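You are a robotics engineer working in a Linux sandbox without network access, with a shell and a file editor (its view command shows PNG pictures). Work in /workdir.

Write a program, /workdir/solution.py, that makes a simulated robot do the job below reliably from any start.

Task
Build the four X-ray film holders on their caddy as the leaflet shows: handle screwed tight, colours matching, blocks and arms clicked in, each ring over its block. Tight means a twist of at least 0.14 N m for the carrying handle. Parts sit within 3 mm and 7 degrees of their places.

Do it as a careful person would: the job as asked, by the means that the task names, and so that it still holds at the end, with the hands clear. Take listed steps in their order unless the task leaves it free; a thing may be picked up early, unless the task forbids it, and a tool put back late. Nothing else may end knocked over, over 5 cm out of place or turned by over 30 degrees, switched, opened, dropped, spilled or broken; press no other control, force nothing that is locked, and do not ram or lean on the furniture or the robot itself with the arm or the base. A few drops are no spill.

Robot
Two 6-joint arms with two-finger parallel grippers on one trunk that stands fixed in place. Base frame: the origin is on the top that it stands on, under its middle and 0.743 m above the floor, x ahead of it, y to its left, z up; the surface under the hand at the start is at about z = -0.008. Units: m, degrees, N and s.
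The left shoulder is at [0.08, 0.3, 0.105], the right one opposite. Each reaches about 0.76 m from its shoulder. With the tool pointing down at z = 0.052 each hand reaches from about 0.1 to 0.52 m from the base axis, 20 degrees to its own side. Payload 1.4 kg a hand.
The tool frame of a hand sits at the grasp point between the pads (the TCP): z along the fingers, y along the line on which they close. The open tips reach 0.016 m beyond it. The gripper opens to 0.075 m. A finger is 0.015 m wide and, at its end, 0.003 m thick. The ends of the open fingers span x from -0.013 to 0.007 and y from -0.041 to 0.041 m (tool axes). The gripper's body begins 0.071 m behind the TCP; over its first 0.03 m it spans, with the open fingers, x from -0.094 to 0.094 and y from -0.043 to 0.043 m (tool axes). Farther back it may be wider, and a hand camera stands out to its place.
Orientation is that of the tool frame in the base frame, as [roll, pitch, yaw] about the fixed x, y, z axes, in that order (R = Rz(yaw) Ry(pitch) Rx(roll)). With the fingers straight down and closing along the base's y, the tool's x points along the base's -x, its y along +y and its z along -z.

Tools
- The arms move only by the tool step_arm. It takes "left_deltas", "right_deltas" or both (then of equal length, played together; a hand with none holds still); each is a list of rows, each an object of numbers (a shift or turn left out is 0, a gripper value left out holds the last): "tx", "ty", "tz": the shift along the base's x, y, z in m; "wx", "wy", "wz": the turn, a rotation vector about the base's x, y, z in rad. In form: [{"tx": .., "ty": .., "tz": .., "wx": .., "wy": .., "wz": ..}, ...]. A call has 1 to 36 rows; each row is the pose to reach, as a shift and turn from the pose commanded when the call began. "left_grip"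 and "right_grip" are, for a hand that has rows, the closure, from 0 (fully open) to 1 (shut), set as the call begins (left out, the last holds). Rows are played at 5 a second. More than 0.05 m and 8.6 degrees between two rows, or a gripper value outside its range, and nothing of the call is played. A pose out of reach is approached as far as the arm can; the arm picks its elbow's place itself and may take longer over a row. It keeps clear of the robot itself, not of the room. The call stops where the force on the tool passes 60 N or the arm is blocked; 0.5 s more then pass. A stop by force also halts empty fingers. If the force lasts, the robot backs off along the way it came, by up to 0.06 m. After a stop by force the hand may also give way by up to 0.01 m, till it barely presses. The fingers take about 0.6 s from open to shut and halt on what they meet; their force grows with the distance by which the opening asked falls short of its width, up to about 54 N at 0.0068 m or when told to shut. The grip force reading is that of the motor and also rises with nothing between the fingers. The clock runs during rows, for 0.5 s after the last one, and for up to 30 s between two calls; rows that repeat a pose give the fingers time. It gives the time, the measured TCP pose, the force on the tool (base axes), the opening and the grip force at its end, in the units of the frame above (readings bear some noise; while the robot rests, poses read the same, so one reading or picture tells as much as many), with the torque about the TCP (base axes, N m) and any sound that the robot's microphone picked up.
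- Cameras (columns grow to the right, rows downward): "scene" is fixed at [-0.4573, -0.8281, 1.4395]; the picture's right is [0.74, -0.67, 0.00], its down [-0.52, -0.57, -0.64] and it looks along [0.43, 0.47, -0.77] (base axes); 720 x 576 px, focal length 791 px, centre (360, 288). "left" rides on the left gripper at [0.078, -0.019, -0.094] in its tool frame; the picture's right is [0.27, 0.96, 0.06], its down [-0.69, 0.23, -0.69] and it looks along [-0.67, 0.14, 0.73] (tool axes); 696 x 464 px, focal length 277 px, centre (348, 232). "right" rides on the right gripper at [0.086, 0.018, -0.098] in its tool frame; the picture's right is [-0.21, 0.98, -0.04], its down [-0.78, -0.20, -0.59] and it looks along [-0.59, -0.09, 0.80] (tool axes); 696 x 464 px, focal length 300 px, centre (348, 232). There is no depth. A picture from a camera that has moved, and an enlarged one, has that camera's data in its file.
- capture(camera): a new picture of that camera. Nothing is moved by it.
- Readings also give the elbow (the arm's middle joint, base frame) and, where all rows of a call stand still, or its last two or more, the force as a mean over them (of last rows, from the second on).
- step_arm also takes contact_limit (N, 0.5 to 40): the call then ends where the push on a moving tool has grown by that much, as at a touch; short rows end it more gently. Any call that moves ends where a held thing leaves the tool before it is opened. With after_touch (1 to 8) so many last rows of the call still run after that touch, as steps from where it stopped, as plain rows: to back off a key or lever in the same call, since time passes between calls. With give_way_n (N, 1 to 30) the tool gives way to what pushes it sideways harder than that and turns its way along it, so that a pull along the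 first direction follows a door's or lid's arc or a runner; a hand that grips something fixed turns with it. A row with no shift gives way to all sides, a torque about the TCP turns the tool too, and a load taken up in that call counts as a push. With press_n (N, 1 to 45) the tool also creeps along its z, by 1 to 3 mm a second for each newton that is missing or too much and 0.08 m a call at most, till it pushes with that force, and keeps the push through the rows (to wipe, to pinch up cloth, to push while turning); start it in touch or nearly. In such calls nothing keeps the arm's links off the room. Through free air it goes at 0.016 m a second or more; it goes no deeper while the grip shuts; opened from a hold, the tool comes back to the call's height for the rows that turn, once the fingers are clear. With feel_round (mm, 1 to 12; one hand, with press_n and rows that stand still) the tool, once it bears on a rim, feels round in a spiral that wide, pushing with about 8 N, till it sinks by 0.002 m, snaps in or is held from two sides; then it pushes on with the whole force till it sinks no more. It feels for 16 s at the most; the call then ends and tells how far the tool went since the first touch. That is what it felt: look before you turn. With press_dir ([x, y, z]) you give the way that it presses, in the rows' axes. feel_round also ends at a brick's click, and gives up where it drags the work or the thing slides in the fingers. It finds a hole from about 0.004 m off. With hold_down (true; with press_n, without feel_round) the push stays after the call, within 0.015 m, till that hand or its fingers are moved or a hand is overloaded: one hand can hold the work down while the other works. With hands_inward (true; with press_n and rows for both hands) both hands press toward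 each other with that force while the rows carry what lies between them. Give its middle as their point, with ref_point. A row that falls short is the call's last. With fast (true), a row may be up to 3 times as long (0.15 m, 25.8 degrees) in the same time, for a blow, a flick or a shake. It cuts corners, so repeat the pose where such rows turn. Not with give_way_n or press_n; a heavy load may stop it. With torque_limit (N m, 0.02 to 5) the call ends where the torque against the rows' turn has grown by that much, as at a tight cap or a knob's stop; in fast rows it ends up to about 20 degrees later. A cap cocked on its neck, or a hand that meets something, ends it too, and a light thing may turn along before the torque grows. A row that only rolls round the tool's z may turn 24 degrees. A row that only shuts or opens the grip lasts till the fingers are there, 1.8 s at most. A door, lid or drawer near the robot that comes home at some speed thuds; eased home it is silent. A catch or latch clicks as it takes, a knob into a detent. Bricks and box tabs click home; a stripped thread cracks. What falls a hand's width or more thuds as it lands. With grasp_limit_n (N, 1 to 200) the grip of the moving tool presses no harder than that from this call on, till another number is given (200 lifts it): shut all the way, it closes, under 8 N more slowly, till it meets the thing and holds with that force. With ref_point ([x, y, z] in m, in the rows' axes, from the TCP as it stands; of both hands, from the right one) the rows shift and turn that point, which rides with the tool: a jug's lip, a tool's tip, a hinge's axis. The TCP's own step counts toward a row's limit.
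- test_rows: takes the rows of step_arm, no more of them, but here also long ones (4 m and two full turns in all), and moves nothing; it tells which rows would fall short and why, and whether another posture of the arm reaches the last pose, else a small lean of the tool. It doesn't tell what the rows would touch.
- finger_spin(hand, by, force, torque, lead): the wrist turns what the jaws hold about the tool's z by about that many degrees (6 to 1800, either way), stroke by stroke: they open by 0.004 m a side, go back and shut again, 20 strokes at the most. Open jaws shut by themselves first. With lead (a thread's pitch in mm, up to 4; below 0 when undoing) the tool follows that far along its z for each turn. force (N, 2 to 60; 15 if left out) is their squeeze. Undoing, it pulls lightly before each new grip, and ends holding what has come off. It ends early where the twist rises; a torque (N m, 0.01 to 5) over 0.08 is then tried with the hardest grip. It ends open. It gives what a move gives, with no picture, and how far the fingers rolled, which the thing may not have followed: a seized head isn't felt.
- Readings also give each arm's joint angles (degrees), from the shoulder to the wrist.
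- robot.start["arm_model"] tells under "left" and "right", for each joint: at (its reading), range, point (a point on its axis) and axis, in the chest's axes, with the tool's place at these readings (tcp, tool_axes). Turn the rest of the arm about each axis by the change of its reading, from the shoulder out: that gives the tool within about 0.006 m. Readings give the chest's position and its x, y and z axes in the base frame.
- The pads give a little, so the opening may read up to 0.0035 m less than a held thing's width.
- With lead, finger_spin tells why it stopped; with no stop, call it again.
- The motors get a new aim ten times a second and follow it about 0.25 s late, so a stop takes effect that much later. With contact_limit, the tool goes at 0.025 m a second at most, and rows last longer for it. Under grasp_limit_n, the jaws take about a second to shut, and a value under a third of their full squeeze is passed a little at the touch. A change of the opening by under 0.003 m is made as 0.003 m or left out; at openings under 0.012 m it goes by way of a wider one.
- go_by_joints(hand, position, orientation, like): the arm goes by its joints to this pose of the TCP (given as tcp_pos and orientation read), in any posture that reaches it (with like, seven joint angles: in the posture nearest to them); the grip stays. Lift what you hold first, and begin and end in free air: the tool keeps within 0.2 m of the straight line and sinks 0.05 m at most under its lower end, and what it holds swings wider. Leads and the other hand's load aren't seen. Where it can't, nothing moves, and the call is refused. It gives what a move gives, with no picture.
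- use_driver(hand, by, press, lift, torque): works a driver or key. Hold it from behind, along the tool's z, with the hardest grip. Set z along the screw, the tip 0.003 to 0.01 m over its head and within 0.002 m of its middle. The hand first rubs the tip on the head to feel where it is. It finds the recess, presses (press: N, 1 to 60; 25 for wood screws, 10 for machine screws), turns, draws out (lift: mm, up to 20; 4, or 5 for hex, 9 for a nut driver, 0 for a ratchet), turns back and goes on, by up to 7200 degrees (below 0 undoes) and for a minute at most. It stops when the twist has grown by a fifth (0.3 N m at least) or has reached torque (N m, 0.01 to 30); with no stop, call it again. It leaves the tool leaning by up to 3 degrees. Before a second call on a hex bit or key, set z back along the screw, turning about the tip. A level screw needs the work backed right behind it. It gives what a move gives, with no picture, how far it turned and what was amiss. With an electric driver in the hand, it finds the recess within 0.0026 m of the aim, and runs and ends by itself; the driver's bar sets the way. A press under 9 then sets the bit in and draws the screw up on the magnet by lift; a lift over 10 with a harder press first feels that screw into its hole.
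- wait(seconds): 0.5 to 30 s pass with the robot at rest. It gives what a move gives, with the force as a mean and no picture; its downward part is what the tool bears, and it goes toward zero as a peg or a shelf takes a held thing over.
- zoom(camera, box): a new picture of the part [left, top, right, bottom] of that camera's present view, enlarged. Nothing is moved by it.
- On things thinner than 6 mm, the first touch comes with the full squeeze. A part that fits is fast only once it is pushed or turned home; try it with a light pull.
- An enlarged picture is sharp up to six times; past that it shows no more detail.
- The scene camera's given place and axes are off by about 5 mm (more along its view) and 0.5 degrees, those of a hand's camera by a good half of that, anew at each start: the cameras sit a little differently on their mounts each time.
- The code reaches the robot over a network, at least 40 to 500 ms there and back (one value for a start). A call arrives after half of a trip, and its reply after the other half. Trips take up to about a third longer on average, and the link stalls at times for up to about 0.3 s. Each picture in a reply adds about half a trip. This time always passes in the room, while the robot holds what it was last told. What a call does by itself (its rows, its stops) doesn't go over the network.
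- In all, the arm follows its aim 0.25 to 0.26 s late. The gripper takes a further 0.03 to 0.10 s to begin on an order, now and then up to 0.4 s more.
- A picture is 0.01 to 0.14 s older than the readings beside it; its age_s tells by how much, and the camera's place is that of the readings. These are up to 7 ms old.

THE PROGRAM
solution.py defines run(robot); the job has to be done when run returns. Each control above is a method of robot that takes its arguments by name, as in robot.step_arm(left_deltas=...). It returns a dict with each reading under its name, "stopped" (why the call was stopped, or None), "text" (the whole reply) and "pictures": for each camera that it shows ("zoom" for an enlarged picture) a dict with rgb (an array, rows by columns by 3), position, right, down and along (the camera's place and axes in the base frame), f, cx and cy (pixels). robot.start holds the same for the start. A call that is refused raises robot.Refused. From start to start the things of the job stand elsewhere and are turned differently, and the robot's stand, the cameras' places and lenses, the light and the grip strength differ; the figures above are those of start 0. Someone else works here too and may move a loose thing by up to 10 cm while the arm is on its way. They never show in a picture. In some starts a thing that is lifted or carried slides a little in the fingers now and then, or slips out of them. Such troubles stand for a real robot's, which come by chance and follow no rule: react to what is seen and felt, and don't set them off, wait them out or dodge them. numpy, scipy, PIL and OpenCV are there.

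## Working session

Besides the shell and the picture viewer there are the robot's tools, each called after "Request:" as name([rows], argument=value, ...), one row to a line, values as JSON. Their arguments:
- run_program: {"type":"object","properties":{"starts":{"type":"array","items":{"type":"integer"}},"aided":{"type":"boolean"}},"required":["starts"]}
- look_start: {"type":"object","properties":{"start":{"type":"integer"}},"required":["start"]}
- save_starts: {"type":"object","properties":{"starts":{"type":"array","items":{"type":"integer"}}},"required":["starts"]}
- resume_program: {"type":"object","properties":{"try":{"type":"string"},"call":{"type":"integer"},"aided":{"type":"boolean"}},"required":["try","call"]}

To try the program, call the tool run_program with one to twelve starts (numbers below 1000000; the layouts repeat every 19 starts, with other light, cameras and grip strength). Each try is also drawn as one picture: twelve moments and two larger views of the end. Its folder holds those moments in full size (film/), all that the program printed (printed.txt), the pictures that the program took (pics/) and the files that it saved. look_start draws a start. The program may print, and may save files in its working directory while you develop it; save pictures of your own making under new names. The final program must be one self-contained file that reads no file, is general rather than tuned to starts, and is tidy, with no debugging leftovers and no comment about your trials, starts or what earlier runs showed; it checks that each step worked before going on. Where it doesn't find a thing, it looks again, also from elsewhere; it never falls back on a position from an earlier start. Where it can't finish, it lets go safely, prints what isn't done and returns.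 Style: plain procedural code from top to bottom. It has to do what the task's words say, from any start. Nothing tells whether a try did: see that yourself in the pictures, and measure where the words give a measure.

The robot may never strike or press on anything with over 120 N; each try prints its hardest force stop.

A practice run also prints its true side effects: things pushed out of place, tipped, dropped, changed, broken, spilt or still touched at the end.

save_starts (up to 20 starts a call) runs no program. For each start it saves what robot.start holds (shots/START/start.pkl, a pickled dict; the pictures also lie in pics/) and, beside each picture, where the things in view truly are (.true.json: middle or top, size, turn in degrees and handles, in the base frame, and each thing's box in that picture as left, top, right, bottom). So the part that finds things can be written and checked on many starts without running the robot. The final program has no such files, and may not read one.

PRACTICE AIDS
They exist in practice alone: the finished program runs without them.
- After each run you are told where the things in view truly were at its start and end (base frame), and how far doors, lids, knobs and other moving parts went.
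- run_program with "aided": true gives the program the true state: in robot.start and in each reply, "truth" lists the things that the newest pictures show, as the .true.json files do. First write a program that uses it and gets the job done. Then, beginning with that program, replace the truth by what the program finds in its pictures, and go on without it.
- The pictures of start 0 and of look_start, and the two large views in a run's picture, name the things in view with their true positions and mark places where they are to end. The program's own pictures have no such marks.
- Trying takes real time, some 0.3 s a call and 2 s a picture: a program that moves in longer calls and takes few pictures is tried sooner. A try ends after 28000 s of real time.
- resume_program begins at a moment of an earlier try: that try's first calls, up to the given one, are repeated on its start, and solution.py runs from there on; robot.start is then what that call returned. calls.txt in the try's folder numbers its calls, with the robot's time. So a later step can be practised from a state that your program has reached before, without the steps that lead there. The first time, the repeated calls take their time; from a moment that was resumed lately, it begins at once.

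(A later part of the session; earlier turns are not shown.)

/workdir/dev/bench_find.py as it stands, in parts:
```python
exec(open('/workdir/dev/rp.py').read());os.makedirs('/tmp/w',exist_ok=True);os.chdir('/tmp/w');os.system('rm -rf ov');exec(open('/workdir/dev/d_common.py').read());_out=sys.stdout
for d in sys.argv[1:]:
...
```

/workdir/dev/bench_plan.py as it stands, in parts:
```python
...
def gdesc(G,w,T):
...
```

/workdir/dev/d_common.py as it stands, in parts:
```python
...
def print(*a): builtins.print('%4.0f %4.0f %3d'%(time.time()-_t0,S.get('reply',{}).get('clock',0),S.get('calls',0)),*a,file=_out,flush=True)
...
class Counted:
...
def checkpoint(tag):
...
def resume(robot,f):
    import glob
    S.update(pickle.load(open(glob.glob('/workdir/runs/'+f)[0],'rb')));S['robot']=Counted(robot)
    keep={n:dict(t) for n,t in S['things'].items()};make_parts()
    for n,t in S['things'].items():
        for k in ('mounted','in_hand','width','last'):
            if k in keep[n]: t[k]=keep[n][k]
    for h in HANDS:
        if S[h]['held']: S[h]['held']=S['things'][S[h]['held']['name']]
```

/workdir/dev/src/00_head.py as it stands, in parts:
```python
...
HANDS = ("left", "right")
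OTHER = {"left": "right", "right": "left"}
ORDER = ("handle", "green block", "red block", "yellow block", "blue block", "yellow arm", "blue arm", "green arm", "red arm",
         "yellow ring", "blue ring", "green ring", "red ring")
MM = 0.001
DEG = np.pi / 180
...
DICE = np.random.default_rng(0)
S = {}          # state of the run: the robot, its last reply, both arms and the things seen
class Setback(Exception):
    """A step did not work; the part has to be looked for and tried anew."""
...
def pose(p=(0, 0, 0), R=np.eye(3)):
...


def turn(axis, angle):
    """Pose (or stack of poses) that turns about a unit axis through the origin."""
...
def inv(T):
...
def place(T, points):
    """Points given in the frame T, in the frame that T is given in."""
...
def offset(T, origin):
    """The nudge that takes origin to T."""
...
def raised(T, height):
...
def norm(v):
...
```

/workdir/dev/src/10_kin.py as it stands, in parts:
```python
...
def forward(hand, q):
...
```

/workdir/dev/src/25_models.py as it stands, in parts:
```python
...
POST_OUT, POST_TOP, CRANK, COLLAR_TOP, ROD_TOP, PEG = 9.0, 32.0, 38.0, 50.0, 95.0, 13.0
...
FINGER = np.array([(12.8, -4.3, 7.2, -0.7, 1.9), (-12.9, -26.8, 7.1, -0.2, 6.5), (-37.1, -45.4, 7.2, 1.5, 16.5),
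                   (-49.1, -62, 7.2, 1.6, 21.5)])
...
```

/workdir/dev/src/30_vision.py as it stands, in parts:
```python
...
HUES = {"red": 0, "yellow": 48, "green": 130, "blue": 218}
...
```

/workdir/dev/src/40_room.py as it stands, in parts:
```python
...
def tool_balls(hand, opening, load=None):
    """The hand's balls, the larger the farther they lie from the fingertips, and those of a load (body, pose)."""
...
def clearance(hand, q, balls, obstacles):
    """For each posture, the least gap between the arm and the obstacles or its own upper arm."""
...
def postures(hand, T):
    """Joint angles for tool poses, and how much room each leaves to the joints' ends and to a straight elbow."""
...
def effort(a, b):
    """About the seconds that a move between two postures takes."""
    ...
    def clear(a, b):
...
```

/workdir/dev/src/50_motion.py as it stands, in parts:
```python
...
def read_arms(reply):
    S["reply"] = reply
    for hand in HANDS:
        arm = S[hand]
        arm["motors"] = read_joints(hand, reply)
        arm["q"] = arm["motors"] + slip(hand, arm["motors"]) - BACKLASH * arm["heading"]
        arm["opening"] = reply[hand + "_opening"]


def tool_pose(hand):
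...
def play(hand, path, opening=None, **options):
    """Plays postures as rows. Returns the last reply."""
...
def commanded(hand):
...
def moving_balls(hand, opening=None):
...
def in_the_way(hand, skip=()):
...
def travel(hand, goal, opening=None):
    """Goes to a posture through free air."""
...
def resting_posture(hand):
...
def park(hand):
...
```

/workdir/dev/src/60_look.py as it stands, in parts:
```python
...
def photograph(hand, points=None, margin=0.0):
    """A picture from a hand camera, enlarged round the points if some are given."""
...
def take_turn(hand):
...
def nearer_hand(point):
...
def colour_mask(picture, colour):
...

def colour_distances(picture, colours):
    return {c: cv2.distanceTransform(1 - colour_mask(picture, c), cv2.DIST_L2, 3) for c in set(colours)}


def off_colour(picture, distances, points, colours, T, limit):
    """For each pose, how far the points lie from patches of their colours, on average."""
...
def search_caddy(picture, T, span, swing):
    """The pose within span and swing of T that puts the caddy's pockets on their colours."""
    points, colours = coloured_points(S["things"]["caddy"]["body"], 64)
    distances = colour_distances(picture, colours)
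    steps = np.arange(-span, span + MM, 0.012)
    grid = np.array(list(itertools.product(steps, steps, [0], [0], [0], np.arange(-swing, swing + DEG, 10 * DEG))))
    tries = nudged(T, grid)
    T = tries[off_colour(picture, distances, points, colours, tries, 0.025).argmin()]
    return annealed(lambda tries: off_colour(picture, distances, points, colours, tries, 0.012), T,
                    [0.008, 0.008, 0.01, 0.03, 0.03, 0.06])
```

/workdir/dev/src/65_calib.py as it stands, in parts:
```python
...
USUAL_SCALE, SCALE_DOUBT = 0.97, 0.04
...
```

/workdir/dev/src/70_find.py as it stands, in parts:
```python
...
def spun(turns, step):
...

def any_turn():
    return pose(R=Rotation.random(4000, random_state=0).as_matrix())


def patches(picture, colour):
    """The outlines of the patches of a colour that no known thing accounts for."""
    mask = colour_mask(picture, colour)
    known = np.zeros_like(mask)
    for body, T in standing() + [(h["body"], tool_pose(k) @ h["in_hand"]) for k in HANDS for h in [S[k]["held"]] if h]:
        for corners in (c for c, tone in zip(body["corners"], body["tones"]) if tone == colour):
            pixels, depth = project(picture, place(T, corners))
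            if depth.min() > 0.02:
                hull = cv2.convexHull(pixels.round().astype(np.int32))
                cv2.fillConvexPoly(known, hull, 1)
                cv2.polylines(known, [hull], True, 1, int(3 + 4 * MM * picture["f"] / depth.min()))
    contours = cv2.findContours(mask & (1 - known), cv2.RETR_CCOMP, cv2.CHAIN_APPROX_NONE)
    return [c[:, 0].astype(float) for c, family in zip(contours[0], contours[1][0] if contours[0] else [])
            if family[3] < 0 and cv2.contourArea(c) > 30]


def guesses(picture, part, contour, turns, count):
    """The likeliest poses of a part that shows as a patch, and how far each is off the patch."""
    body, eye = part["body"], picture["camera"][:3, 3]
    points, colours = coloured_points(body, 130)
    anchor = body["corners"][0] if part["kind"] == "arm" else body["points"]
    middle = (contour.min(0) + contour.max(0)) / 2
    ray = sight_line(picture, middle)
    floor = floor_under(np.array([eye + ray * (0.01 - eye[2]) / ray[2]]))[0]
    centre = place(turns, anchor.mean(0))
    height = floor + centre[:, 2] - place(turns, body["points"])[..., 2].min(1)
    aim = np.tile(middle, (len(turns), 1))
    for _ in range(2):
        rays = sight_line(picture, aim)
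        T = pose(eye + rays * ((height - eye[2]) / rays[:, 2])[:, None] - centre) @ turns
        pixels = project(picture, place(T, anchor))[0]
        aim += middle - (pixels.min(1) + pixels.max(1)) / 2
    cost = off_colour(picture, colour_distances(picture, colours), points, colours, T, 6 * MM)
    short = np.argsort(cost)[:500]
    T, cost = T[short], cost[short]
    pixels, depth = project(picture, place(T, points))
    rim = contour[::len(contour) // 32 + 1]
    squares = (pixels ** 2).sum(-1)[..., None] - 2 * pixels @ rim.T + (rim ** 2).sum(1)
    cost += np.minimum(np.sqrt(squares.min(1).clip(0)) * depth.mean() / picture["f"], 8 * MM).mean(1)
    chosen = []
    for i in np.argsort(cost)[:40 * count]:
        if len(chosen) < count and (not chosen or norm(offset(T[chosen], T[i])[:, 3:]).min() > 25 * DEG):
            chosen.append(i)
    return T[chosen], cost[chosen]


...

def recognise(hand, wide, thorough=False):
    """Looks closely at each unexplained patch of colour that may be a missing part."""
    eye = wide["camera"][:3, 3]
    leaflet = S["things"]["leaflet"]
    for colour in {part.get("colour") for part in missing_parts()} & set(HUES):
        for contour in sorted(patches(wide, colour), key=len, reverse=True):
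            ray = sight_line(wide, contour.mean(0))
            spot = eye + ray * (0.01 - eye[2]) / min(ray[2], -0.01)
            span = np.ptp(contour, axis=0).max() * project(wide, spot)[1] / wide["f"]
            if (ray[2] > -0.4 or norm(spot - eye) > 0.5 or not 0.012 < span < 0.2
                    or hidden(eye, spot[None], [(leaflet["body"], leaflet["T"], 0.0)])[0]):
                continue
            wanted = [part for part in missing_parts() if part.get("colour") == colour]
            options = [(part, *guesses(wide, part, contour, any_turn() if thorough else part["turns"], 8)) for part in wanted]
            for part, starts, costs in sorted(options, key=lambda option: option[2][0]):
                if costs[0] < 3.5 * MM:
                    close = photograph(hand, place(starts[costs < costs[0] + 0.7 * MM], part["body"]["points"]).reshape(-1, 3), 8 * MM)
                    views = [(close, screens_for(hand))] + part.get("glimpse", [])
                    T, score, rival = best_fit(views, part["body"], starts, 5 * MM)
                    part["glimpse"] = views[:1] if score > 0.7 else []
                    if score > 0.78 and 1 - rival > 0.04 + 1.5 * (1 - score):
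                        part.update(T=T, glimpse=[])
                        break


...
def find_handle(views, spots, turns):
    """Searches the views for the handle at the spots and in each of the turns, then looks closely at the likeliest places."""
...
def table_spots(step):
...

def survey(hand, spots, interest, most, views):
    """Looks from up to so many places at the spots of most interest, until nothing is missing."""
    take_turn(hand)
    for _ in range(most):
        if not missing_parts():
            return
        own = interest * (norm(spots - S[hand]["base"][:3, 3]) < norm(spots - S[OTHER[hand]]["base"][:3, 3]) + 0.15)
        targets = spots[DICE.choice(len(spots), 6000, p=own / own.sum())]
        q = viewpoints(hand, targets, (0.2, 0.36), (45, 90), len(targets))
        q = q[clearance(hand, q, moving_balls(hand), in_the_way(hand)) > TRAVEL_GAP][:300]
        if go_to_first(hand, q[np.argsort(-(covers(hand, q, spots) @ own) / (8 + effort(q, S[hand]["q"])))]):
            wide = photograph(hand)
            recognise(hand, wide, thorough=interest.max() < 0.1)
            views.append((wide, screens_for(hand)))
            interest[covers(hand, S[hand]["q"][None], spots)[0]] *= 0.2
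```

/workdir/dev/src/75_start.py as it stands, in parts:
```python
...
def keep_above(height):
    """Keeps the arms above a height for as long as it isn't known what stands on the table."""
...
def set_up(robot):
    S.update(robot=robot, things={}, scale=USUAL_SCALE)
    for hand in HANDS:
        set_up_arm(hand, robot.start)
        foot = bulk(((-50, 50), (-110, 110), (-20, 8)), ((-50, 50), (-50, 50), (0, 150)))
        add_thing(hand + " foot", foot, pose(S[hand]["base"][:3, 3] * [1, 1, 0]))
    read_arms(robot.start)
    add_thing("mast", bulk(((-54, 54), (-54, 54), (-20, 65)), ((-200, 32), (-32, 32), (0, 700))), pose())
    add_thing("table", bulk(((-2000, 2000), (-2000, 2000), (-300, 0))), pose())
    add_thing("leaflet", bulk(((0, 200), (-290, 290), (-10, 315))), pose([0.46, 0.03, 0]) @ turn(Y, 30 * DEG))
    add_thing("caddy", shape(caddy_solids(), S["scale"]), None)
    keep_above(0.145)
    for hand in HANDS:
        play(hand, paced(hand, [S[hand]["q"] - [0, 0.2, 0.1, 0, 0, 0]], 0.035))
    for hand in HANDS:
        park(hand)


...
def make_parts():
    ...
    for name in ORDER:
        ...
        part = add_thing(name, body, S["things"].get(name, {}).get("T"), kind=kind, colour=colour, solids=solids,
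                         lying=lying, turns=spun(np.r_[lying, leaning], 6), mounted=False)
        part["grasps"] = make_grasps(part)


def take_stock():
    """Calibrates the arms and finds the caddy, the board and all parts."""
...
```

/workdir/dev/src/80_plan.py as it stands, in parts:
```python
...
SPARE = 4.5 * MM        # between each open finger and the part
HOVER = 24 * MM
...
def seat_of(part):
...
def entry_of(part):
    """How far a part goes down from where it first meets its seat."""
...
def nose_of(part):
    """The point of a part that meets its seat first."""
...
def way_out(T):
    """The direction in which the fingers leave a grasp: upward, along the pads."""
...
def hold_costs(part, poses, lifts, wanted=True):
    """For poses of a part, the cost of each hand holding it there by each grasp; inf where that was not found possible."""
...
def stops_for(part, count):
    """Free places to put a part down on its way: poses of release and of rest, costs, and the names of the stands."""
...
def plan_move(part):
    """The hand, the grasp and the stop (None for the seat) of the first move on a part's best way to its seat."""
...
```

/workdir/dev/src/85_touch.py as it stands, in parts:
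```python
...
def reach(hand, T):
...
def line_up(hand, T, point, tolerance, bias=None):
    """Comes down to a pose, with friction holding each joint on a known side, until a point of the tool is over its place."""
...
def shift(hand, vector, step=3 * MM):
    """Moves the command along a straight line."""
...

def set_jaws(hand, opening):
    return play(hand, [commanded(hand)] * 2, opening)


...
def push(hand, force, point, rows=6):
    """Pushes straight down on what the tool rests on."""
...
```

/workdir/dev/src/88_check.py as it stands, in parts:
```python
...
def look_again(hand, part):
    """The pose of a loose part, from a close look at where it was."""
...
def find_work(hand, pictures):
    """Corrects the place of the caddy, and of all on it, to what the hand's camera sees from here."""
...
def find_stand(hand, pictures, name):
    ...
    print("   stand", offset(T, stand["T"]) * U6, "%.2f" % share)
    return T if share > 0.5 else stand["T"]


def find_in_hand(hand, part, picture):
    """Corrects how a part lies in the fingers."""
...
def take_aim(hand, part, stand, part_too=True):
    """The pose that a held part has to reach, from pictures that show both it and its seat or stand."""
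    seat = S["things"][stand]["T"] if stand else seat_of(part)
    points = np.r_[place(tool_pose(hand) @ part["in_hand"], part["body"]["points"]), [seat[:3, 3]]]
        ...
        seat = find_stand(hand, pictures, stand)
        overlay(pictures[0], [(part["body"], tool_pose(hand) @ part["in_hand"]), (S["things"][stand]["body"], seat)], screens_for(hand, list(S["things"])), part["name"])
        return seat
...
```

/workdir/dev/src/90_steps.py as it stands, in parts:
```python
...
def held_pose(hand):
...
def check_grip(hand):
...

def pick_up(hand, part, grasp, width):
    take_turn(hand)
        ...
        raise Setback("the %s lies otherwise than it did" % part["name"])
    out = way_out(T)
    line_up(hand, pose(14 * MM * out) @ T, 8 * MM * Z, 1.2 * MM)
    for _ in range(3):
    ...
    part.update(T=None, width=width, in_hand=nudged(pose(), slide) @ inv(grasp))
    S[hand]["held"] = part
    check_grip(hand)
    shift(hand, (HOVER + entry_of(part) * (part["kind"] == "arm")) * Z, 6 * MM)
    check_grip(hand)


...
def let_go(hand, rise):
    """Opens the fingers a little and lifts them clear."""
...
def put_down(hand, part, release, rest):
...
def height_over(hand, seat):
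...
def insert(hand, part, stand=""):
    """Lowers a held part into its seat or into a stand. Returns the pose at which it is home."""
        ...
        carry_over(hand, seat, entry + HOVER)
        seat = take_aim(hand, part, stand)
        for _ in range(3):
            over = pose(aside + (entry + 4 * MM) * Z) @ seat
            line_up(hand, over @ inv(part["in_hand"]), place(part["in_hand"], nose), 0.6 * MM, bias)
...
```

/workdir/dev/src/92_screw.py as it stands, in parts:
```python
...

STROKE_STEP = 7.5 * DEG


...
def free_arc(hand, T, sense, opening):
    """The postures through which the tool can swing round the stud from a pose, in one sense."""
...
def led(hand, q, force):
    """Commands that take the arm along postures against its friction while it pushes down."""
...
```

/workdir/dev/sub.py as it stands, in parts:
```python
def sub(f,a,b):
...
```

Request:
resume_program(try="017_start12", call=96, aided=true)

```text
start 12: the program ran to its end; ended at 342 s after 71 calls; force stops 0; side effects: xr handle is still touched; picture: runs/018_start12/film.png
truly, at the start (base frame, m): blue aiming ring middle [0.485, 0.294, 0.006], turned -1.0 degrees; yellow aiming ring middle [0.473, -0.379, 0.004], turned -149.0 degrees; red aiming ring middle [0.181, 0.311, 0.005], turned 6.0 degrees; green aiming ring middle [0.223, -0.466, -0.001], turned 98.0 degrees; carrying handle middle [0.369, 0.134, 0.062], turned -81.0 degrees; blue bite block middle [0.18, 0.019, 0.008], turned -83.0 degrees; blue aiming arm middle [0.375, 0.362, 0.002], turned 44.0 degrees; yellow bite block middle [0.269, -0.244, 0.015], turned -45.0 degrees; yellow aiming arm middle [0.285, -0.281, 0.007], turned -165.0 degrees; red bite block middle [0.171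, 0.136, 0.012], turned 136.0 degrees; red aiming arm middle [0.31, 0.204, 0.007], turned 164.0 degrees; green bite block middle [0.205, -0.187, 0.015], turned -110.0 degrees; green aiming arm middle [0.371, -0.257, 0.044], turned 130.0 degrees; film holder work board middle [0.325, -0.045, 0.004], turned -93.0 degrees; holder caddy middle [0.326, -0.018, 0.013], turned -93.0 degrees; leaflet middle [0.59, -0.039, 0.125], turned -92.0 degrees
truly, at the end (base frame, m): blue aiming ring middle [0.485, 0.294, 0.006], turned -1.0 degrees; yellow aiming ring middle [0.473, -0.379, 0.004], turned -149.0 degrees; red aiming ring middle [0.181, 0.311, 0.005], turned 6.0 degrees; green aiming ring middle [0.223, -0.466, -0.001], turned 98.0 degrees; carrying handle middle [0.326, -0.018, 0.076], turned 168.0 degrees; blue bite block middle [0.179, 0.019, 0.007], turned -84.0 degrees; blue aiming arm middle [0.375, 0.362, 0.002], turned 44.0 degrees; yellow bite block middle [0.269, -0.244, 0.015], turned -45.0 degrees; yellow aiming arm middle [0.285, -0.281, 0.007], turned -165.0 degrees; red aiming arm middle [0.311, 0.203, 0.007], turned 164.0 degrees; green bite block middle [0.205, -0.187, 0.015], turned -110.0 degrees; green aiming arm middle [0.371, -0.257, 0.044], turned 130.0 degrees; holder caddy middle [0.326, -0.018, 0.013], turned -93.0 degrees; film holder work board middle [0.325, -0.045, 0.004], turned -93.0 degrees; leaflet middle [0.59, -0.039, 0.125], turned -92.0 degrees
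```

```bash
cd /workdir/runs/018_start12; cut -c10-200 log.txt | grep -v ' line ' | tr -s ' '
```

```text
 97 turn [-0.6 2.43 -0.61 0.76 0.35 0.15] 2.7 [-2.3, -0.1, 4.0] [0.14, -0.15, 0.1]
 98 turn [ 1.72 1.57 -0.1 1.3 -0.15 -0.51] 3.2 [-0.5, -0.5, 1.5] [-0.19, -0.35, 0.1]
 99 0 18 [([0.016, 0.141], 0.079, 152.0, 0), ([0.0, 0.025], 0.013, -93.0, 0)]
 104 turn [ 2.11 -1.93 4.63 -0.89 0.03 0.39] 8.0 [0.8, -2.6, 7.1] [-0.01, -0.09, 0.09]
 105 turn [-1.21 -2.45 4.98 -0.88 0.63 0.68] 8.3 [-2.7, 2.0, 3.7] [0.27, 0.29, 0.06]
 106 turn [-1.94 -2.08 5.12 -0.23 0.68 0.11] 8.5 [-4.1, 4.3, 1.4] [0.05, 0.18, 0.05]
 107 1 22 [([0.016, 0.14], 0.078, -6.0, 0), ([0.0, 0.025], 0.013, -93.0, 0)]
 112 turn [ 1.1 -1.2 3.88 -0.56 0.03 0.37] 7.2 [2.9, -4.6, 9.9] [0.15, 0.19, 0.06]
 113 turn [-0.23 -1.23 4.1 -0.32 0.7 0.36] 7.4 [-4.9, 3.4, 0.9] [0.02, 0.11, 0.07]
 114 turn [-1.34 -1.49 4.07 -0.01 0.82 0.36] 7.4 [-5.9, 5.1, 1.2] [0.03, 0.07, 0.1]
 115 2 22 [([0.015, 0.14], 0.078, -163.0, 0), ([0.0, 0.025], 0.013, -93.0, 0)]
 120 turn [ 1.15 -1. 3.5 -0.59 0.17 -0.04] 6.8 [0.7, -1.7, 7.2] [0.04, -0.03, 0.09]
 121 turn [-0.35 -0.95 3.86 -0.64 0.7 0.56] 7.2 [-3.0, 2.8, 1.3] [0.22, 0.24, 0.08]
 122 turn [-0.95 -1.2 3.89 -0.01 0.79 0.3 ] 7.2 [-5.1, 4.8, 0.6] [0.0, -0.11, 0.07]
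 123 3 22 [([0.015, 0.139], 0.077, 40.0, 0), ([0.0, 0.025], 0.013, -93.0, 0)]
 128 turn [ 1.74 -1.69 2.95 -0.7 -0.3 0.14] 6.3 [2.2, -4.1, 8.7] [0.18, 0.12, 0.09]
 129 turn [-0.42 -2.32 3.23 -0.59 0.55 0.59] 6.6 [-5.2, 3.6, 0.9] [-0.02, 0.09, 0.1]
 130 turn [-0.87 -1.78 3.33 -0.24 0.78 0.14] 6.7 [-5.2, 4.1, 1.9] [0.04, -0.01, 0.08]
 131 4 22 [([0.015, 0.139], 0.077, -118.0, 0), ([0.0, 0.025], 0.013, -93.0, 0)]
 136 turn [ 1.41 -1.78 3.15 -0.7 -0.14 0.2 ] 6.5 [-0.8, 1.3, 4.2] [-0.04, -0.01, 0.11]
 137 turn [-0.22 -1.81 3.6 -0.25 0.51 0.58] 6.9 [-2.6, 1.5, 1.5] [0.16, 0.34, 0.08]
 138 turn [-1.13 -1.47 3.79 0.07 0.54 0.11] 7.1 [-0.4, 1.0, 3.9] [0.26, 0.17, 0.08]
 139 5 22 [([0.014, 0.139], 0.076, 84.0, 0), ([0.0, 0.025], 0.013, -93.0, 0)]
 144 turn [ 1.34 -1.4 2.9 -0.56 0.04 -0.13] 6.2 [1.3, -3.1, 8.0] [0.2, -0.01, 0.12]
 145 turn [-0.7 -1.64 3.47 -0.45 0.54 0.6 ] 6.8 [-2.8, 2.4, 1.6] [0.16, 0.36, 0.08]
 146 turn [-0.71 -1.67 3.22 0.34 0.6 -0.2 ] 6.5 [-7.3, 5.3, -0.7] [-0.17, -0.22, 0.1]
 147 6 22 [([0.014, 0.138], 0.076, -73.0, 0), ([0.0, 0.025], 0.013, -93.0, 0)]
 152 turn [ 1.33 -1.58 3.31 -0.42 -0.13 0.1 ] 6.6 [1.3, -3.0, 9.4] [0.07, 0.01, 0.11]
 153 turn [-0.52 -1.86 3.65 -0.22 1.05 2.8 ] 7.0 [-6.6, 2.8, 0.0] [-0.09, -0.07, 0.74]
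 154 turn [-0.16 0.46 3.5 0.88 0.2 2.75] 6.8 [-5.4, 4.4, 1.3] [0.05, -0.11, 0.52]
 155 7 22 [([0.014, 0.138], 0.076, 168.0, 0), ([0.0, 0.025], 0.013, -93.0, 0)]
 160 turn [-1.24 1.02 2.67 -0.57 0.87 2.68] 6.0 [0.8, -4.3, 10.0] [0.28, -0.01, 0.55]
 161 turn [0.84 2.79 2.97 0.95 0.76 2.88] 6.3 [-5.0, 3.7, 2.4] [0.05, -0.13, 0.47]
 162 turn [0.88 1.52 3. 1.13 0.37 2.23] 6.3 [-3.9, 2.2, 2.0] [-0.02, -0.23, 0.52]
 163 8 22 [([0.014, 0.138], 0.076, 168.0, 0), ([0.0, 0.025], 0.013, -93.0, 0)]
```

```bash
cd /workdir/dev
python3 - <<'E'
exec(open('sub.py').read())
# sounds
sub('src/50_motion.py','''    S["reply"] = reply
''','''    S["reply"] = reply
    S["clicked"] |= any(word in (reply.get("heard") or "") for word in ("snap", "click"))
''')
sub('src/75_start.py','S.update(robot=robot, things={}, scale=USUAL_SCALE)','S.update(robot=robot, things={}, scale=USUAL_SCALE, clicked=False)')
sub('d_common.py',"S['robot']=Counted(robot)\n","S['robot']=Counted(robot);S.setdefault('clicked',False)\n")
sub('d_common.py',"('mounted','in_hand','width','last')","('mounted','in_hand','width','last','fast')")
sub('src/75_start.py','mounted=False)','fast=False, mounted=False)')
sub('src/85_touch.py','''def set_jaws(hand, opening):
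    return play(hand, [commanded(hand)] * 2, opening)''','''def set_jaws(hand, opening, **options):
    return play(hand, [commanded(hand)] * 2, opening, **options)''')
open('src/85_touch.py','a').write('''def press_home(hand, point):
    """Pushes harder and harder until a click is heard. Tells whether it was."""
    start = S[hand]["q"]
    for force in (12, 22, 30, 37, 43, 48):
        if S["clicked"] or S["reply"]["stopped"] or norm((tool_pose(hand) - forward(hand, start))[:3, 3]) > 15 * MM:
            break
        push(hand, force, point)
        print("   push", force, offset(tool_pose(hand), forward(hand, start)) * U6, S["reply"][hand + "_wrist_force"])
    play(hand, np.linspace(commanded(hand), start, 6)[1:])
    return S["clicked"]


''')
# finding
sub('src/70_find.py','''def patches(picture, colour):
    """The outlines of the patches of a colour that no known thing accounts for."""''','''def unexplained(picture, colour):
    """The pixels of a colour that no known thing accounts for."""''')
sub('src/70_find.py','''    contours = cv2.findContours(mask & (1 - known), cv2.RETR_CCOMP''','''    return mask & (1 - known)


def patches(mask):
    contours = cv2.findContours(mask, cv2.RETR_CCOMP''')
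sub('src/70_find.py','def guesses(picture, part, contour, turns, count):','def guesses(picture, mask, contour, part, turns, count=8):')
sub('src/70_find.py','off_colour(picture, colour_distances(picture, colours), points, colours, T, 6 * MM)','off_colour(picture, {part["colour"]: distances_from(mask)}, points, colours, T, 6 * MM)')
sub('src/70_find.py','''        for contour in sorted(patches(wide, colour), key=len, reverse=True):''','''        mask = unexplained(wide, colour)
        for contour in sorted(patches(mask), key=len, reverse=True):''')
sub('src/70_find.py','guesses(wide, part, contour, any_turn() if thorough else part["turns"], 8)','guesses(wide, mask, contour, part, any_turn(part) if thorough else part["turns"])')
sub('src/70_find.py','''def any_turn():
    return pose(R=Rotation.random(4000, random_state=0).as_matrix())''','''def any_turn(part):
    return np.r_[part["turns"], pose(R=Rotation.from_quat(DICE.normal(size=(4000, 4))).as_matrix())]''')
sub('src/70_find.py','costs[0] < 3.5 * MM','costs[0] < 4.5 * MM')
sub('src/60_look.py','''def colour_distances(picture, colours):
    return {c: cv2.distanceTransform(1 - colour_mask(picture, c), cv2.DIST_L2, 3) for c in set(colours)}''','''def distances_from(mask):
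    return cv2.distanceTransform(1 - mask, cv2.DIST_L2, 3)''')
sub('src/60_look.py','distances = colour_distances(picture, colours)','distances = {colour: distances_from(colour_mask(picture, colour)) for colour in HUES}')
# planning extras
open('src/80_plan.py','a').write('''def plan_release(hand, part):
    """The poses of release and of rest at the handiest free place for a part as it is held now."""
    held = dict(part, grasps=(inv(part["in_hand"])[None], np.array([part["width"] + 2 * MM]), np.zeros(1), None))
    release, rest, costs, stands = stops_for(part, 6000)
    costs = costs + hold_costs(held, release, HOVER)[:, HANDS.index(hand), 0] + np.where(stands != "", np.inf, 0)
    if np.isinf(costs).all():
        raise Setback("there is no place to put the %s down" % part["name"])
    return release[costs.argmin()], rest[costs.argmin()]


def plan_press(part):
    """The hand, the tool's pose in the part's frame and the fingers' edge for pressing on its top with shut fingers."""
    top = np.array((POST_OUT, 0, POST_TOP) if part["kind"] == "block" else (0, 0, 16)) * S["scale"] * MM
    headings, leans = np.array(list(itertools.product(range(0, 360, 10), (-24, -16, -8, 8, 16, 24, 32)))).T * DEG
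    edges = np.where(leans[:, None] > 0, FINGER[0, 2] - 1, FINGER[0, 1] + 1) * X * MM + FINGER[0, 0] * Z * MM
    poses = pose(top) @ turn(Z, headings) @ turn(Y, np.pi - leans) @ pose(-edges)
    shut = dict(part, grasps=(raised(poses, 5 * MM), np.full(len(poses), -2 * SPARE), np.abs(leans), None))
    costs = hold_costs(shut, part["T"][None], HOVER)[0]
    if np.isinf(costs).all():
        raise Setback("the %s can't be pressed" % part["name"])
    costs += [[0.5 * (effort(S[hand]["q"], resting_posture(hand)) < 0.4)] for hand in HANDS]
    h, k = np.unravel_index(costs.argmin(), costs.shape)
    return HANDS[h], poses[k], edges[k]


''')
sub('src/90_steps.py','''def pick_up(''','''def check_room(hand, T, opening, part):
    if clearance(hand, reach(hand, T)[None], tool_balls(hand, opening), in_the_way(hand, [part["name"]]))[0] < -1.5 * MM:
        raise Setback("there is no room for the hand at the %s" % part["name"])


def pick_up(''')
sub('src/90_steps.py','''    out = way_out(T)
''','''    check_room(hand, part["T"] @ grasp, width + 2 * SPARE, part)
    out = way_out(T)
''')
sub('src/90_steps.py','''    S[hand]["held"] = part
    check_grip(hand)
    shift(hand, (HOVER + entry_of(part) * (part["kind"] == "arm")) * Z, 6 * MM)
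    check_grip(hand)
''','''    S[hand]["held"] = part
    check_grip(hand)
''')
sub('src/90_steps.py','def pick_up(','def take_hold(')
sub('src/90_steps.py','''        seat = take_aim(hand, part, stand)
''','''        seat = take_aim(hand, part, stand)
        check_room(hand, seat @ inv(part["in_hand"]), part["width"] + 2 * SPARE, part)
''')
open('src/90_steps.py','a').write('''def lower_home(hand, seat):
    """Slides a part that has entered its seat on down, with a light push at the end."""
    for _ in range(3):
        if height_over(hand, seat) > 1.5 * MM and S["reply"][hand + "_wrist_force"][2] < 12:
            shift(hand, -(height_over(hand, seat) + 2 * MM) * Z)
            print("   low", offset(held_pose(hand), seat) * U6, S["reply"][hand + "_wrist_force"])


def press_with_tips(part):
    """Presses a block or an arm home with the shut fingers. Tells whether it clicked."""
    hand, pressing, edge = plan_press(part)
    take_turn(hand)
    travel(hand, reach(hand, raised(part["T"] @ pressing, HOVER)), 1e-4)
    find_work(hand, [photograph(hand)])
    line_up(hand, raised(seat_of(part) @ pressing, 8 * MM), edge, 1.2 * MM)
    S["clicked"] = False
    shift(hand, -12 * MM * Z, 2 * MM)
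    print("   tips", offset(tool_pose(hand), seat_of(part) @ pressing) * U6, S["reply"][hand + "_wrist_force"])
    clicked = press_home(hand, edge)
    shift(hand, HOVER * Z, 6 * MM)
    return clicked


''')
open('src/92_screw.py','a').write('''def screw_tight(hand, part):
    """Turns the handle on stroke by stroke, until the pads slip on its knob with more than the twist asked for."""
    T, wide = tool_pose(hand), part["width"] + 16 * MM
    twists, turned = [], 0.0
    for stroke in range(30):
        set_jaws(hand, 0, grasp_limit_n=36 if turned < 1500 * DEG else 200)
        check_grip(hand)
        q = free_arc(hand, T, -1, wide)
        for piece in np.array_split(np.arange(1, len(q)), len(q) // 8 + 1) if len(q) > 1 else ():
            twists.append(play(hand, led(hand, q[piece[0] - 1:piece[-1] + 1], 5 if stroke < 3 else 2))[hand + "_torque"][2])
            turned, last = turned + len(piece) * STROKE_STEP, q[piece[-1]]
            if len(twists) > 4 and min(twists[-2:]) > max(np.median(twists[:8]), 0.06) + TIGHT + 0.03:
                print("   tight", turned / DEG, twists)
                play(hand, [S[hand]["q"]] * 2, grasp_limit_n=200)
                return
        set_jaws(hand, wide)
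        q = free_arc(hand, forward(hand, q[-1]), 1, wide)
        if len(q) < 3 or turned > 2600 * DEG:
            break
        play(hand, led(hand, q, 0))
        T = forward(hand, q[-1])
        if abs(T[2, 3] - tool_pose(hand)[2, 3]) > 2 * MM:
            shift(hand, (T[2, 3] - tool_pose(hand)[2, 3]) * Z)
    print("   loose", turned / DEG, twists)
    set_jaws(hand, wide, grasp_limit_n=200)
    raise Setback("the handle did not get tight")


''')
sub('src/92_screw.py','STROKE_STEP = 7.5 * DEG','STROKE_STEP = 7.5 * DEG\nTIGHT = 0.14')
sub('src/92_screw.py','turned, last = turned + len(piece) * STROKE_STEP, q[piece[-1]]','turned += len(piece) * STROKE_STEP')
E
cat > src/95_main.py <<'E'
# ---------------------------------------------------------------- the job

def search_for(part):
    """Looks for a part, first round where it last was and then all over the table."""
    spots, views = table_spots(0.03), []
    last = part.get("last", S["things"]["board"]["T"][:3, 3])
    interest = 0.02 + np.exp(-(norm((spots - last)[:, :2]) / 0.12) ** 2)
    keep_above(0.145 if part["kind"] == "handle" else 0.05)
    try:
        for look in range(16):
            survey(nearer_hand(last) if look % 8 < 4 else OTHER[nearer_hand(last)], spots, interest, 1, views, look > 0)
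            if part["kind"] == "handle" and look % 2:
                near = [spot for spot in table_spots(0.005) if norm((spot - last)[:2]) < 0.15 + 0.02 * look]
                find_handle(views[-4:], np.array(near), [pose()] if look < 3 else [*part["lying"], *spun(part["lying"][1:2], 6)])
            if part["T"] is not None:
                return
    finally:
        keep_above(None)
    raise Setback("the %s was not found" % part["name"])


def off_seat(part):
    """How far a part is from its seat: sideways, upward, and by what angle."""
    seat = seat_of(part)
    miss = place(part["T"], nose_of(part)) - place(seat, nose_of(part))
    angle = norm(part["T"][:3, 2] - seat[:3, 2]) if part["kind"] == "handle" else norm(offset(part["T"], seat)[3:])
    return norm(miss[:2]), miss[2], angle


def in_its_seat(part):
    aside, above, angle = off_seat(part)
    return aside < 3.5 * MM and above < (3 if part["kind"] == "ring" else 7) * MM and angle < 10 * DEG


def mount(hand, part):
    """Puts a held part on its seat, makes it fast if that can be done as it is held, and lets go."""
    S["clicked"] = False
    seat = insert(hand, part)
    if part["kind"] == "handle":
        screw_tight(hand, part)
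    else:
        lower_home(hand, seat)
    if part["kind"] == "block":
        press_home(hand, 3 * MM * Z)
    part["fast"] = S["clicked"] or part["kind"] in ("handle", "ring")
    play(hand, [S[hand]["q"]] * 2)
    let_go(hand, entry_of(part) + HOVER)
    part["T"] = seat_of(part)
    if part["kind"] in ("arm", "ring"):
        look_again(hand, part)
        print("   seat", offset(part["T"], seat_of(part)) * U6)


def move_on(part):
    """Makes the next move of a part toward its seat."""
    hand, grasp, width, stop = plan_move(part)
    print("  plan", hand, gdesc(part, grasp, width, stop))
    take_hold(hand, part, grasp, width)
    shift(hand, (HOVER + entry_of(part) * (part["kind"] == "arm")) * Z, 6 * MM)
    check_grip(hand)
    if stop is None:
        mount(hand, part)
    elif stop["stand"]:
        S["things"][stop["stand"]]["quarter"] = inv(S["things"][stop["stand"]]["T"]) @ stop["rest"]
        lower_home(hand, insert(hand, part, stop["stand"]))
        play(hand, [S[hand]["q"]] * 2)
        let_go(hand, entry_of(part) + HOVER)
    else:
        put_down(hand, part, stop["release"], stop["rest"])


def back_off(hand):
    """Lifts a hand straight up, as far as it can, until it has room."""
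    T = tool_pose(hand)
    heights = np.arange(0, 0.07, 0.01)
    q, room = postures(hand, raised(T, heights))
    gaps = clearance(hand, np.nan_to_num(q), moving_balls(hand), in_the_way(hand))
    best = np.argmax(np.minimum(gaps, 15 * MM) + (room > 0).cumprod())
    if best:
        play(hand, q[:best + 1])


def free_hands():
    """After a setback: puts down what a hand still holds, notes what it has lost, and lifts it clear."""
    for hand in HANDS:
        part = S[hand]["held"]
        if part and 2 * MM < S[hand]["opening"] and S["reply"][hand + "_grasp_force"] > 10:
            try:
                back_off(hand)
                find_in_hand(hand, part, photograph(hand, place(held_pose(hand), part["body"]["points"]), 20 * MM))
                part["width"] = S[hand]["opening"] + MM
                put_down(hand, part, *plan_release(hand, part))
            except Setback as setback:
                print(setback)
        if S[hand]["held"]:
            S[hand]["held"] = None
            part.update(T=None, last=tool_pose(hand)[:3, 3])
            set_jaws(hand, S[hand]["opening"] + 2 * SPARE)
        back_off(hand)


def fit_part(part):
    """Brings a part to its seat and makes it fast. Tells whether that worked."""
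    for _ in range(20):
        checkpoint(part["name"])
        try:
            if part["T"] is None:
                search_for(part)
            if not in_its_seat(part):
                move_on(part)
            elif part["fast"] or part["kind"] == "ring":
                part.update(mounted=True, T=seat_of(part))
                return True
            elif part["kind"] == "handle":
                hand, grasp, width, _ = plan_move(part)
                take_hold(hand, part, grasp, width)
                screw_tight(hand, part)
                let_go(hand, HOVER)
                part.update(fast=True, T=seat_of(part))
            else:
                part["fast"] = press_with_tips(part)
        except Setback as setback:
            print("SETBACK", setback)
            free_hands()
    return False


def build():
    for name in ORDER:
        print(name)
        if not S["things"][name]["mounted"] and not fit_part(S["things"][name]):
            raise Setback("the %s could not be fitted" % name)


def run(robot):
    set_up(robot)
    try:
        take_stock()
        build()
    except Setback as setback:
        print("Not done:", setback)
    for hand in HANDS:
        park(hand)
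E
python3 - <<'E'
exec(open('/workdir/dev/sub.py').read())
sub('src/70_find.py','def survey(hand, spots, interest, most, views):','def survey(hand, spots, interest, most, views, thorough=False):')
sub('src/70_find.py','thorough=interest.max() < 0.1','thorough')
sub('src/88_check.py','''    return T if share > 0.5 else stand["T"]''','''    return (T if share > 0.5 else stand["T"]) @ stand["quarter"]''')
sub('src/88_check.py','(S["things"][stand]["body"], seat)]','(S["things"][stand]["body"], seat @ inv(S["things"][stand]["quarter"]))]')
sub('src/90_steps.py','''    seat = S["things"][stand]["T"] if stand else seat_of(part)''','''    seat = S["things"][stand]["T"] @ S["things"][stand]["quarter"] if stand else seat_of(part)''')
open('/workdir/dev/d_common.py','a').write('''def gdesc(p,G,w,stop):
    to=seat_of(p) if stop is None else stop['release'];L=lambda T:-np.arcsin((T@G)[2,0])/DEG
    return 'w%.0f lean %+.0f>%+.0f %s [%.1f %.1f|%.1f %.1f]'%(w/S['scale']*1000,L(p['T']),L(to),'SEAT' if stop is None else stop['stand'] or 'tbl(%d,%d,t%d)'%(*to[:2,3]*100,norm(offset(to,stop['rest'])[3:])/DEG+.5),*S['dev'][:4])
''')
E
cat > d_x.py <<'E'
def main(robot):
    resume(robot,'012_start12/S_*stock.pkl');build()
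    for h in HANDS: park(h)
E
./mk d_x.py
```

```text
(no output)
```

Request:
resume_program(try="012_start12", call=80, aided=true)

```text
start 12: the program ran to its end; ended at 1022 s after 397 calls; force stops 0; side effects: xr arm blue is still touched; picture: runs/019_start12/film.png
truly, at the start (base frame, m): blue aiming ring middle [0.485, 0.294, 0.006], turned -1.0 degrees; yellow aiming ring middle [0.473, -0.379, 0.004], turned -149.0 degrees; red aiming ring middle [0.181, 0.311, 0.005], turned 6.0 degrees; green aiming ring middle [0.223, -0.466, -0.001], turned 98.0 degrees; carrying handle middle [0.369, 0.134, 0.062], turned -81.0 degrees; blue bite block middle [0.18, 0.019, 0.008], turned -83.0 degrees; blue aiming arm middle [0.375, 0.362, 0.002], turned 44.0 degrees; yellow bite block middle [0.269, -0.244, 0.015], turned -45.0 degrees; yellow aiming arm middle [0.285, -0.281, 0.007], turned -165.0 degrees; red bite block middle [0.171, 0.136, 0.012], turned 136.0 degrees; red aiming arm middle [0.31, 0.204, 0.007], turned 164.0 degrees; green bite block middle [0.205, -0.187, 0.015], turned -110.0 degrees; green aiming arm middle [0.371, -0.257, 0.044], turned 130.0 degrees; film holder work board middle [0.325, -0.045, 0.004], turned -93.0 degrees; holder caddy middle [0.326, -0.018, 0.013], turned -93.0 degrees; leaflet middle [0.59, -0.039, 0.125], turned -92.0 degrees
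truly, at the end (base frame, m): blue aiming ring middle [0.486, 0.294, 0.006], turned -1.0 degrees; yellow aiming ring middle [0.473, -0.379, 0.004], turned -149.0 degrees; red aiming ring middle [0.181, 0.311, 0.005], turned 6.0 degrees; green aiming ring middle [0.223, -0.466, -0.001], turned 98.0 degrees; carrying handle middle [0.327, -0.018, 0.076], turned 166.0 degrees; blue bite block middle [0.374, 0.031, 0.029], turned -94.0 degrees; blue aiming arm middle [0.374, 0.031, 0.082], turned -154.0 degrees; yellow bite block middle [0.368, -0.072, 0.029], turned -94.0 degrees; yellow aiming arm middle [0.366, -0.098, 0.082], turned -94.0 degrees; red bite block middle [0.286, 0.037, 0.029], turned -93.0 degrees; red aiming arm middle [0.311, 0.203, 0.007], turned 164.0 degrees; green bite block middle [0.279, -0.067, 0.029], turned -95.0 degrees; green aiming arm middle [0.371, -0.257, 0.044], turned 130.0 degrees; holder caddy middle [0.327, -0.018, 0.012], turned -94.0 degrees; film holder work board middle [0.325, -0.045, 0.004], turned -93.0 degrees; leaflet middle [0.59, -0.039, 0.125], turned -92.0 degrees
CRASH
```

```bash
cd /workdir/runs/019_start12; cut -c10-170 log.txt | grep -v -E ' (line|work|hand|down|seen|fit) ' | tr -s ' ' | awk '/push/{l=$0;next} {if(l)print l;l="";print}'
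```

```text
 80 handle
 80 plan left w28 lean +22>+23 SEAT [0.0 1.0|0.0 1.0]
 86 shut [ 0.08 -0.28 -0.13 0.33 -0.13 -0.18] open 25.2 26.3
 96 miss [ 0.77 -0.36 17.09] [-0.22 -0.04 -0.04]
 97 in [-0.02 0.09 2.6 -0.08 -0.49 -0.81] [2.5, -4.6, 6.2]
 155 tight 1275.0000000000005 [0.1, 0.13, 0.06, 0.1, 0.09, 0.09, 0.05, 0.14, 0.09, 0.08, 0.07, 0.04, 0.09, 0.08, 0.08, 0.07, 0.09, 0.06, 0.07, 0.1, 0.07, 0.08
 159 green block
 159 plan right w13 lean +45>+45 SEAT [0.1 0.1|0.0 0.0]
 168 shut [ 0.28 1.49 -0.23 0.43 -0.21 -0.69] open 11.6 12.2
 177 miss [ 1.35 -0.4 9.57] [ 0.11 0.05 -0.25]
 180 miss [-0.32 0.13 7.01] [-0.3 -0.2 0.06]
 181 in [ 0.25 -0.19 0.56 -0.18 -0.21 -0.13] [-2.7, -0.4, 5.2]
 184 push 30 [ -7.5 -1.01 -10.04 0.53 2.67 -0.06] [0.0, -0.5, 25.0]
 185 !! {'heard': 'snap'}
 185 push 37 [ -9.51 -0.1 -11.7 0.63 3.08 0.19] [-0.7, 1.3, 33.8]
 189 red block
 189 plan left w13 lean +39>+45 SEAT [0.1 0.1|0.0 0.0]
 195 shut [-0.25 -0.75 -0.4 0.07 -0.03 -0.66] open 11.6 12.2
 203 miss [0.63 0.21 9.64] [ 0.04 -0.25 0.02]
 204 in [ 1.01 0.37 0.9 0.27 -0.65 -0.11] [-1.7, 0.6, 6.8]
 208 push 37 [ -7.62 3.17 -11.71 0.99 2.39 -0.75] [-1.0, 2.8, 33.9]
 209 !! {'heard': 'snap'}
 209 push 43 [ -8.97 2.92 -13.02 1.04 2.66 -0.9 ] [-0.3, -0.9, 39.1]
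 213 yellow block
 213 plan right w13 lean +15>+15 SEAT [0.1 0.2|0.0 0.0]
 222 shut [ 1.17 0.07 0.13 0.11 0.01 -0.19] open 11.6 12.2
 232 miss [ 1.78 -0.24 9.34] [-0.19 -0.3 0.47]
 235 miss [-1.48 -0.27 6.87] [-0.35 0.1 0.15]
 239 miss [ 1.16 -0.12 9.01] [0.12 0.09 0.11]
 240 in [ 1.8 0.35 0.35 0.24 -0.48 0.29] [-0.8, -1.2, 1.8]
 243 push 30 [-5.24 -1.58 -8.5 -0.15 1.06 -0.03] [0.5, 0.1, 27.1]
 244 !! {'heard': 'snap'}
 244 push 37 [ -5.45 -1.76 -11.56 -0.18 1.24 -0.05] [1.6, 0.2, 32.0]
 248 blue block
 248 plan right w13 lean +6>-1 tbl(20,-16,t25) [0.5 7.4|0.1 0.0]
 255 shut [ 1.35 -0.69 -0.07 0.21 0.11 -0.04] open 11.6 12.2
 260 put [ 0.35 0.33 0.74 -0.04 -0.19 -0.09]
 262 plan right w13 lean +29>-43 tbl(25,-36,t25) [0.1 3.6|0.1 0.0]
 268 shut [ 0.84 0.17 0.68 0.17 -0.16 -0.21] open 11.6 12.2
 273 put [-1.16 1.12 1.24 -0.37 0.07 -0.21]
 275 plan right w13 lean +7>+8 SEAT [0.0 0.0|0.0 0.0]
 280 shut [-0.62 0.39 -0.45 -0.26 -0.01 -0.02] open 11.6 12.2
 290 miss [ 1.17 0.71 10.64] [ 0.07 0.17 -0.16]
 297 miss [ 0.71 1.17 11.46] [ 0.35 -0.37 -0. ]
 300 miss [-0.31 0.48 11.73] [ 0.28 -0.09 -0.01]
 301 in [ 0.03 0.16 -0.26 0.39 -0.03 -0.16] [1.7, 2.5, 5.3]
 304 push 30 [ -3.08 -1.59 -11.26 -1.06 0.82 -0.02] [-3.0, -2.7, 27.4]
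 305 !! {'heard': 'snap'}
 305 push 37 [ -2.63 -1.06 -13.79 -1.13 0.72 -0.16] [1.0, -0.3, 36.0]
 309 yellow arm
 309 plan right w11 lean +38>-52 stand 2 [0.9 4.0|0.5 0.3]
 311 SETBACK the yellow arm lies otherwise than it did
 311 plan left w11 lean +37>-52 stand 0 [1.1 4.4|0.5 0.3]
 320 shut [-1.68 0.03 1.99 0.2 -0.14 -0.13] open 9.0 10.3
 324 stand [-1.04 -0.51 0.03 -0. -0. 0. ] 1.00
 327 stand [-0.88 -0.92 0.04 -0. -0. -0. ] 1.00
 327 miss [ 0.11 -0.18 14.75] [-0.07 -0.58 0.26]
 328 in [ 0.16 -0.27 0.91 0.01 -0.51 0.39] [0.4, 0.4, 2.3]
 331 plan right w11 lean +45>+45 SEAT [0.4 0.6|0.2 0.3]
 334 SETBACK the yellow arm is not where it was
 339 plan left w16 lean +16>+23 SEAT [0.4 0.6|0.1 0.3]
 344 shut [ 0.4 0.13 -1.89 0.21 -0.61 -0.08] open 14.2 15.0
 354 miss [-0.57 1.11 16.01] [ 0.18 0.24 -0.01]
 359 miss [ 0.04 -0.74 17.24] [-0.49 -0.01 -0.37]
 360 in [ 0.7 -1.78 11.35 -1.39 -0.8 -0.43] [3.6, -2.5, 7.7]
 369 miss [-1.14 0.97 15.34] [ 0.38 -0.21 0.03]
 375 miss [ 0.75 -0.44 17.21] [-0.51 0.27 -0.41]
 376 !! {'heard': 'snap'}
 376 in [ 0.01 0.55 -0.48 -0.02 0.18 -0.47] [2.3, -2.6, 4.5]
 380 seat [ 0.45 -0.03 -1.18 -0.45 0.1 -0.21]
 380 blue arm
 380 plan left w11 lean -17>-11 tbl(11,-7,t0) [0.9 8.0|0.5 0.3]
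 387 shut [ 0.33 -0.24 2.17 0.14 -0.05 0.16] open 9.3 10.3
 393 put [ 0.63 0.61 1.32 -0.41 -0.09 0.28]
 395 plan left w11 lean +42>-52 stand 1 [0.9 4.0|0.5 0.3]
 404 shut [ 0.78 0.56 1.06 0. -0.29 -0.24] open 9.3 10.3
 408 stand [-0.29 -0.19 0.09 0. 0.01 -0.01] 1.00
 412 stand [-0.26 -0.57 0.25 0. 0.01 -0.02] 1.00
 412 miss [-0.27 -0.24 14.69] [ 0.19 -0. -0.06]
 413 in [-0.43 -0.27 0.92 0.2 -0.21 -0.02] [0.0, 0.8, 3.3]
 416 plan left w11 lean +8>+7 SEAT [0.3 0.3|0.1 0.3]
 423 shut [-0.27 0.68 0.26 -0.32 -0.3 0.35] open 9.0 10.3
 433 miss [-1.79 0.56 15.87] [-0.13 -0.23 -0.21]
 436 miss [ 0.77 -0.31 21.92] [-0.53 -0.36 0.34]
 437 in [ 0.44 0.15 0.78 -0.19 -0.46 0.18] [3.9, -2.2, 6.2]
 441 seat [ 0.28 0.8 1.55 -2.21 0.09 -0.84]
 445 SETBACK the left arm did not get where it was sent
 447 SETBACK the caddy is not where it was
 449 SETBACK the caddy is not where it was
 451 SETBACK the caddy is not where it was
 453 SETBACK the caddy is not where it was
 455 SETBACK the caddy is not where it was
 457 SETBACK the caddy is not where it was
 459 SETBACK the caddy is not where it was
 461 SETBACK the caddy is not where it was
 463 SETBACK the caddy is not where it was
 465 SETBACK the caddy is not where it was
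 467 SETBACK the caddy is not where it was
 469 SETBACK the caddy is not where it was
 471 SETBACK the caddy is not where it was
 473 SETBACK the caddy is not where it was
 475 SETBACK the caddy is not where it was
 477 SETBACK the caddy is not where it was
 477 Traceback (most recent call last):
_run(robot)
~~~~^^^^^^^
e(robot,'012_start12/S_*stock.pkl');build()
 ~~~~~^^
 Setback("the %s could not be fitted" % name)
>.Setback: the blue arm could not be fitted
```

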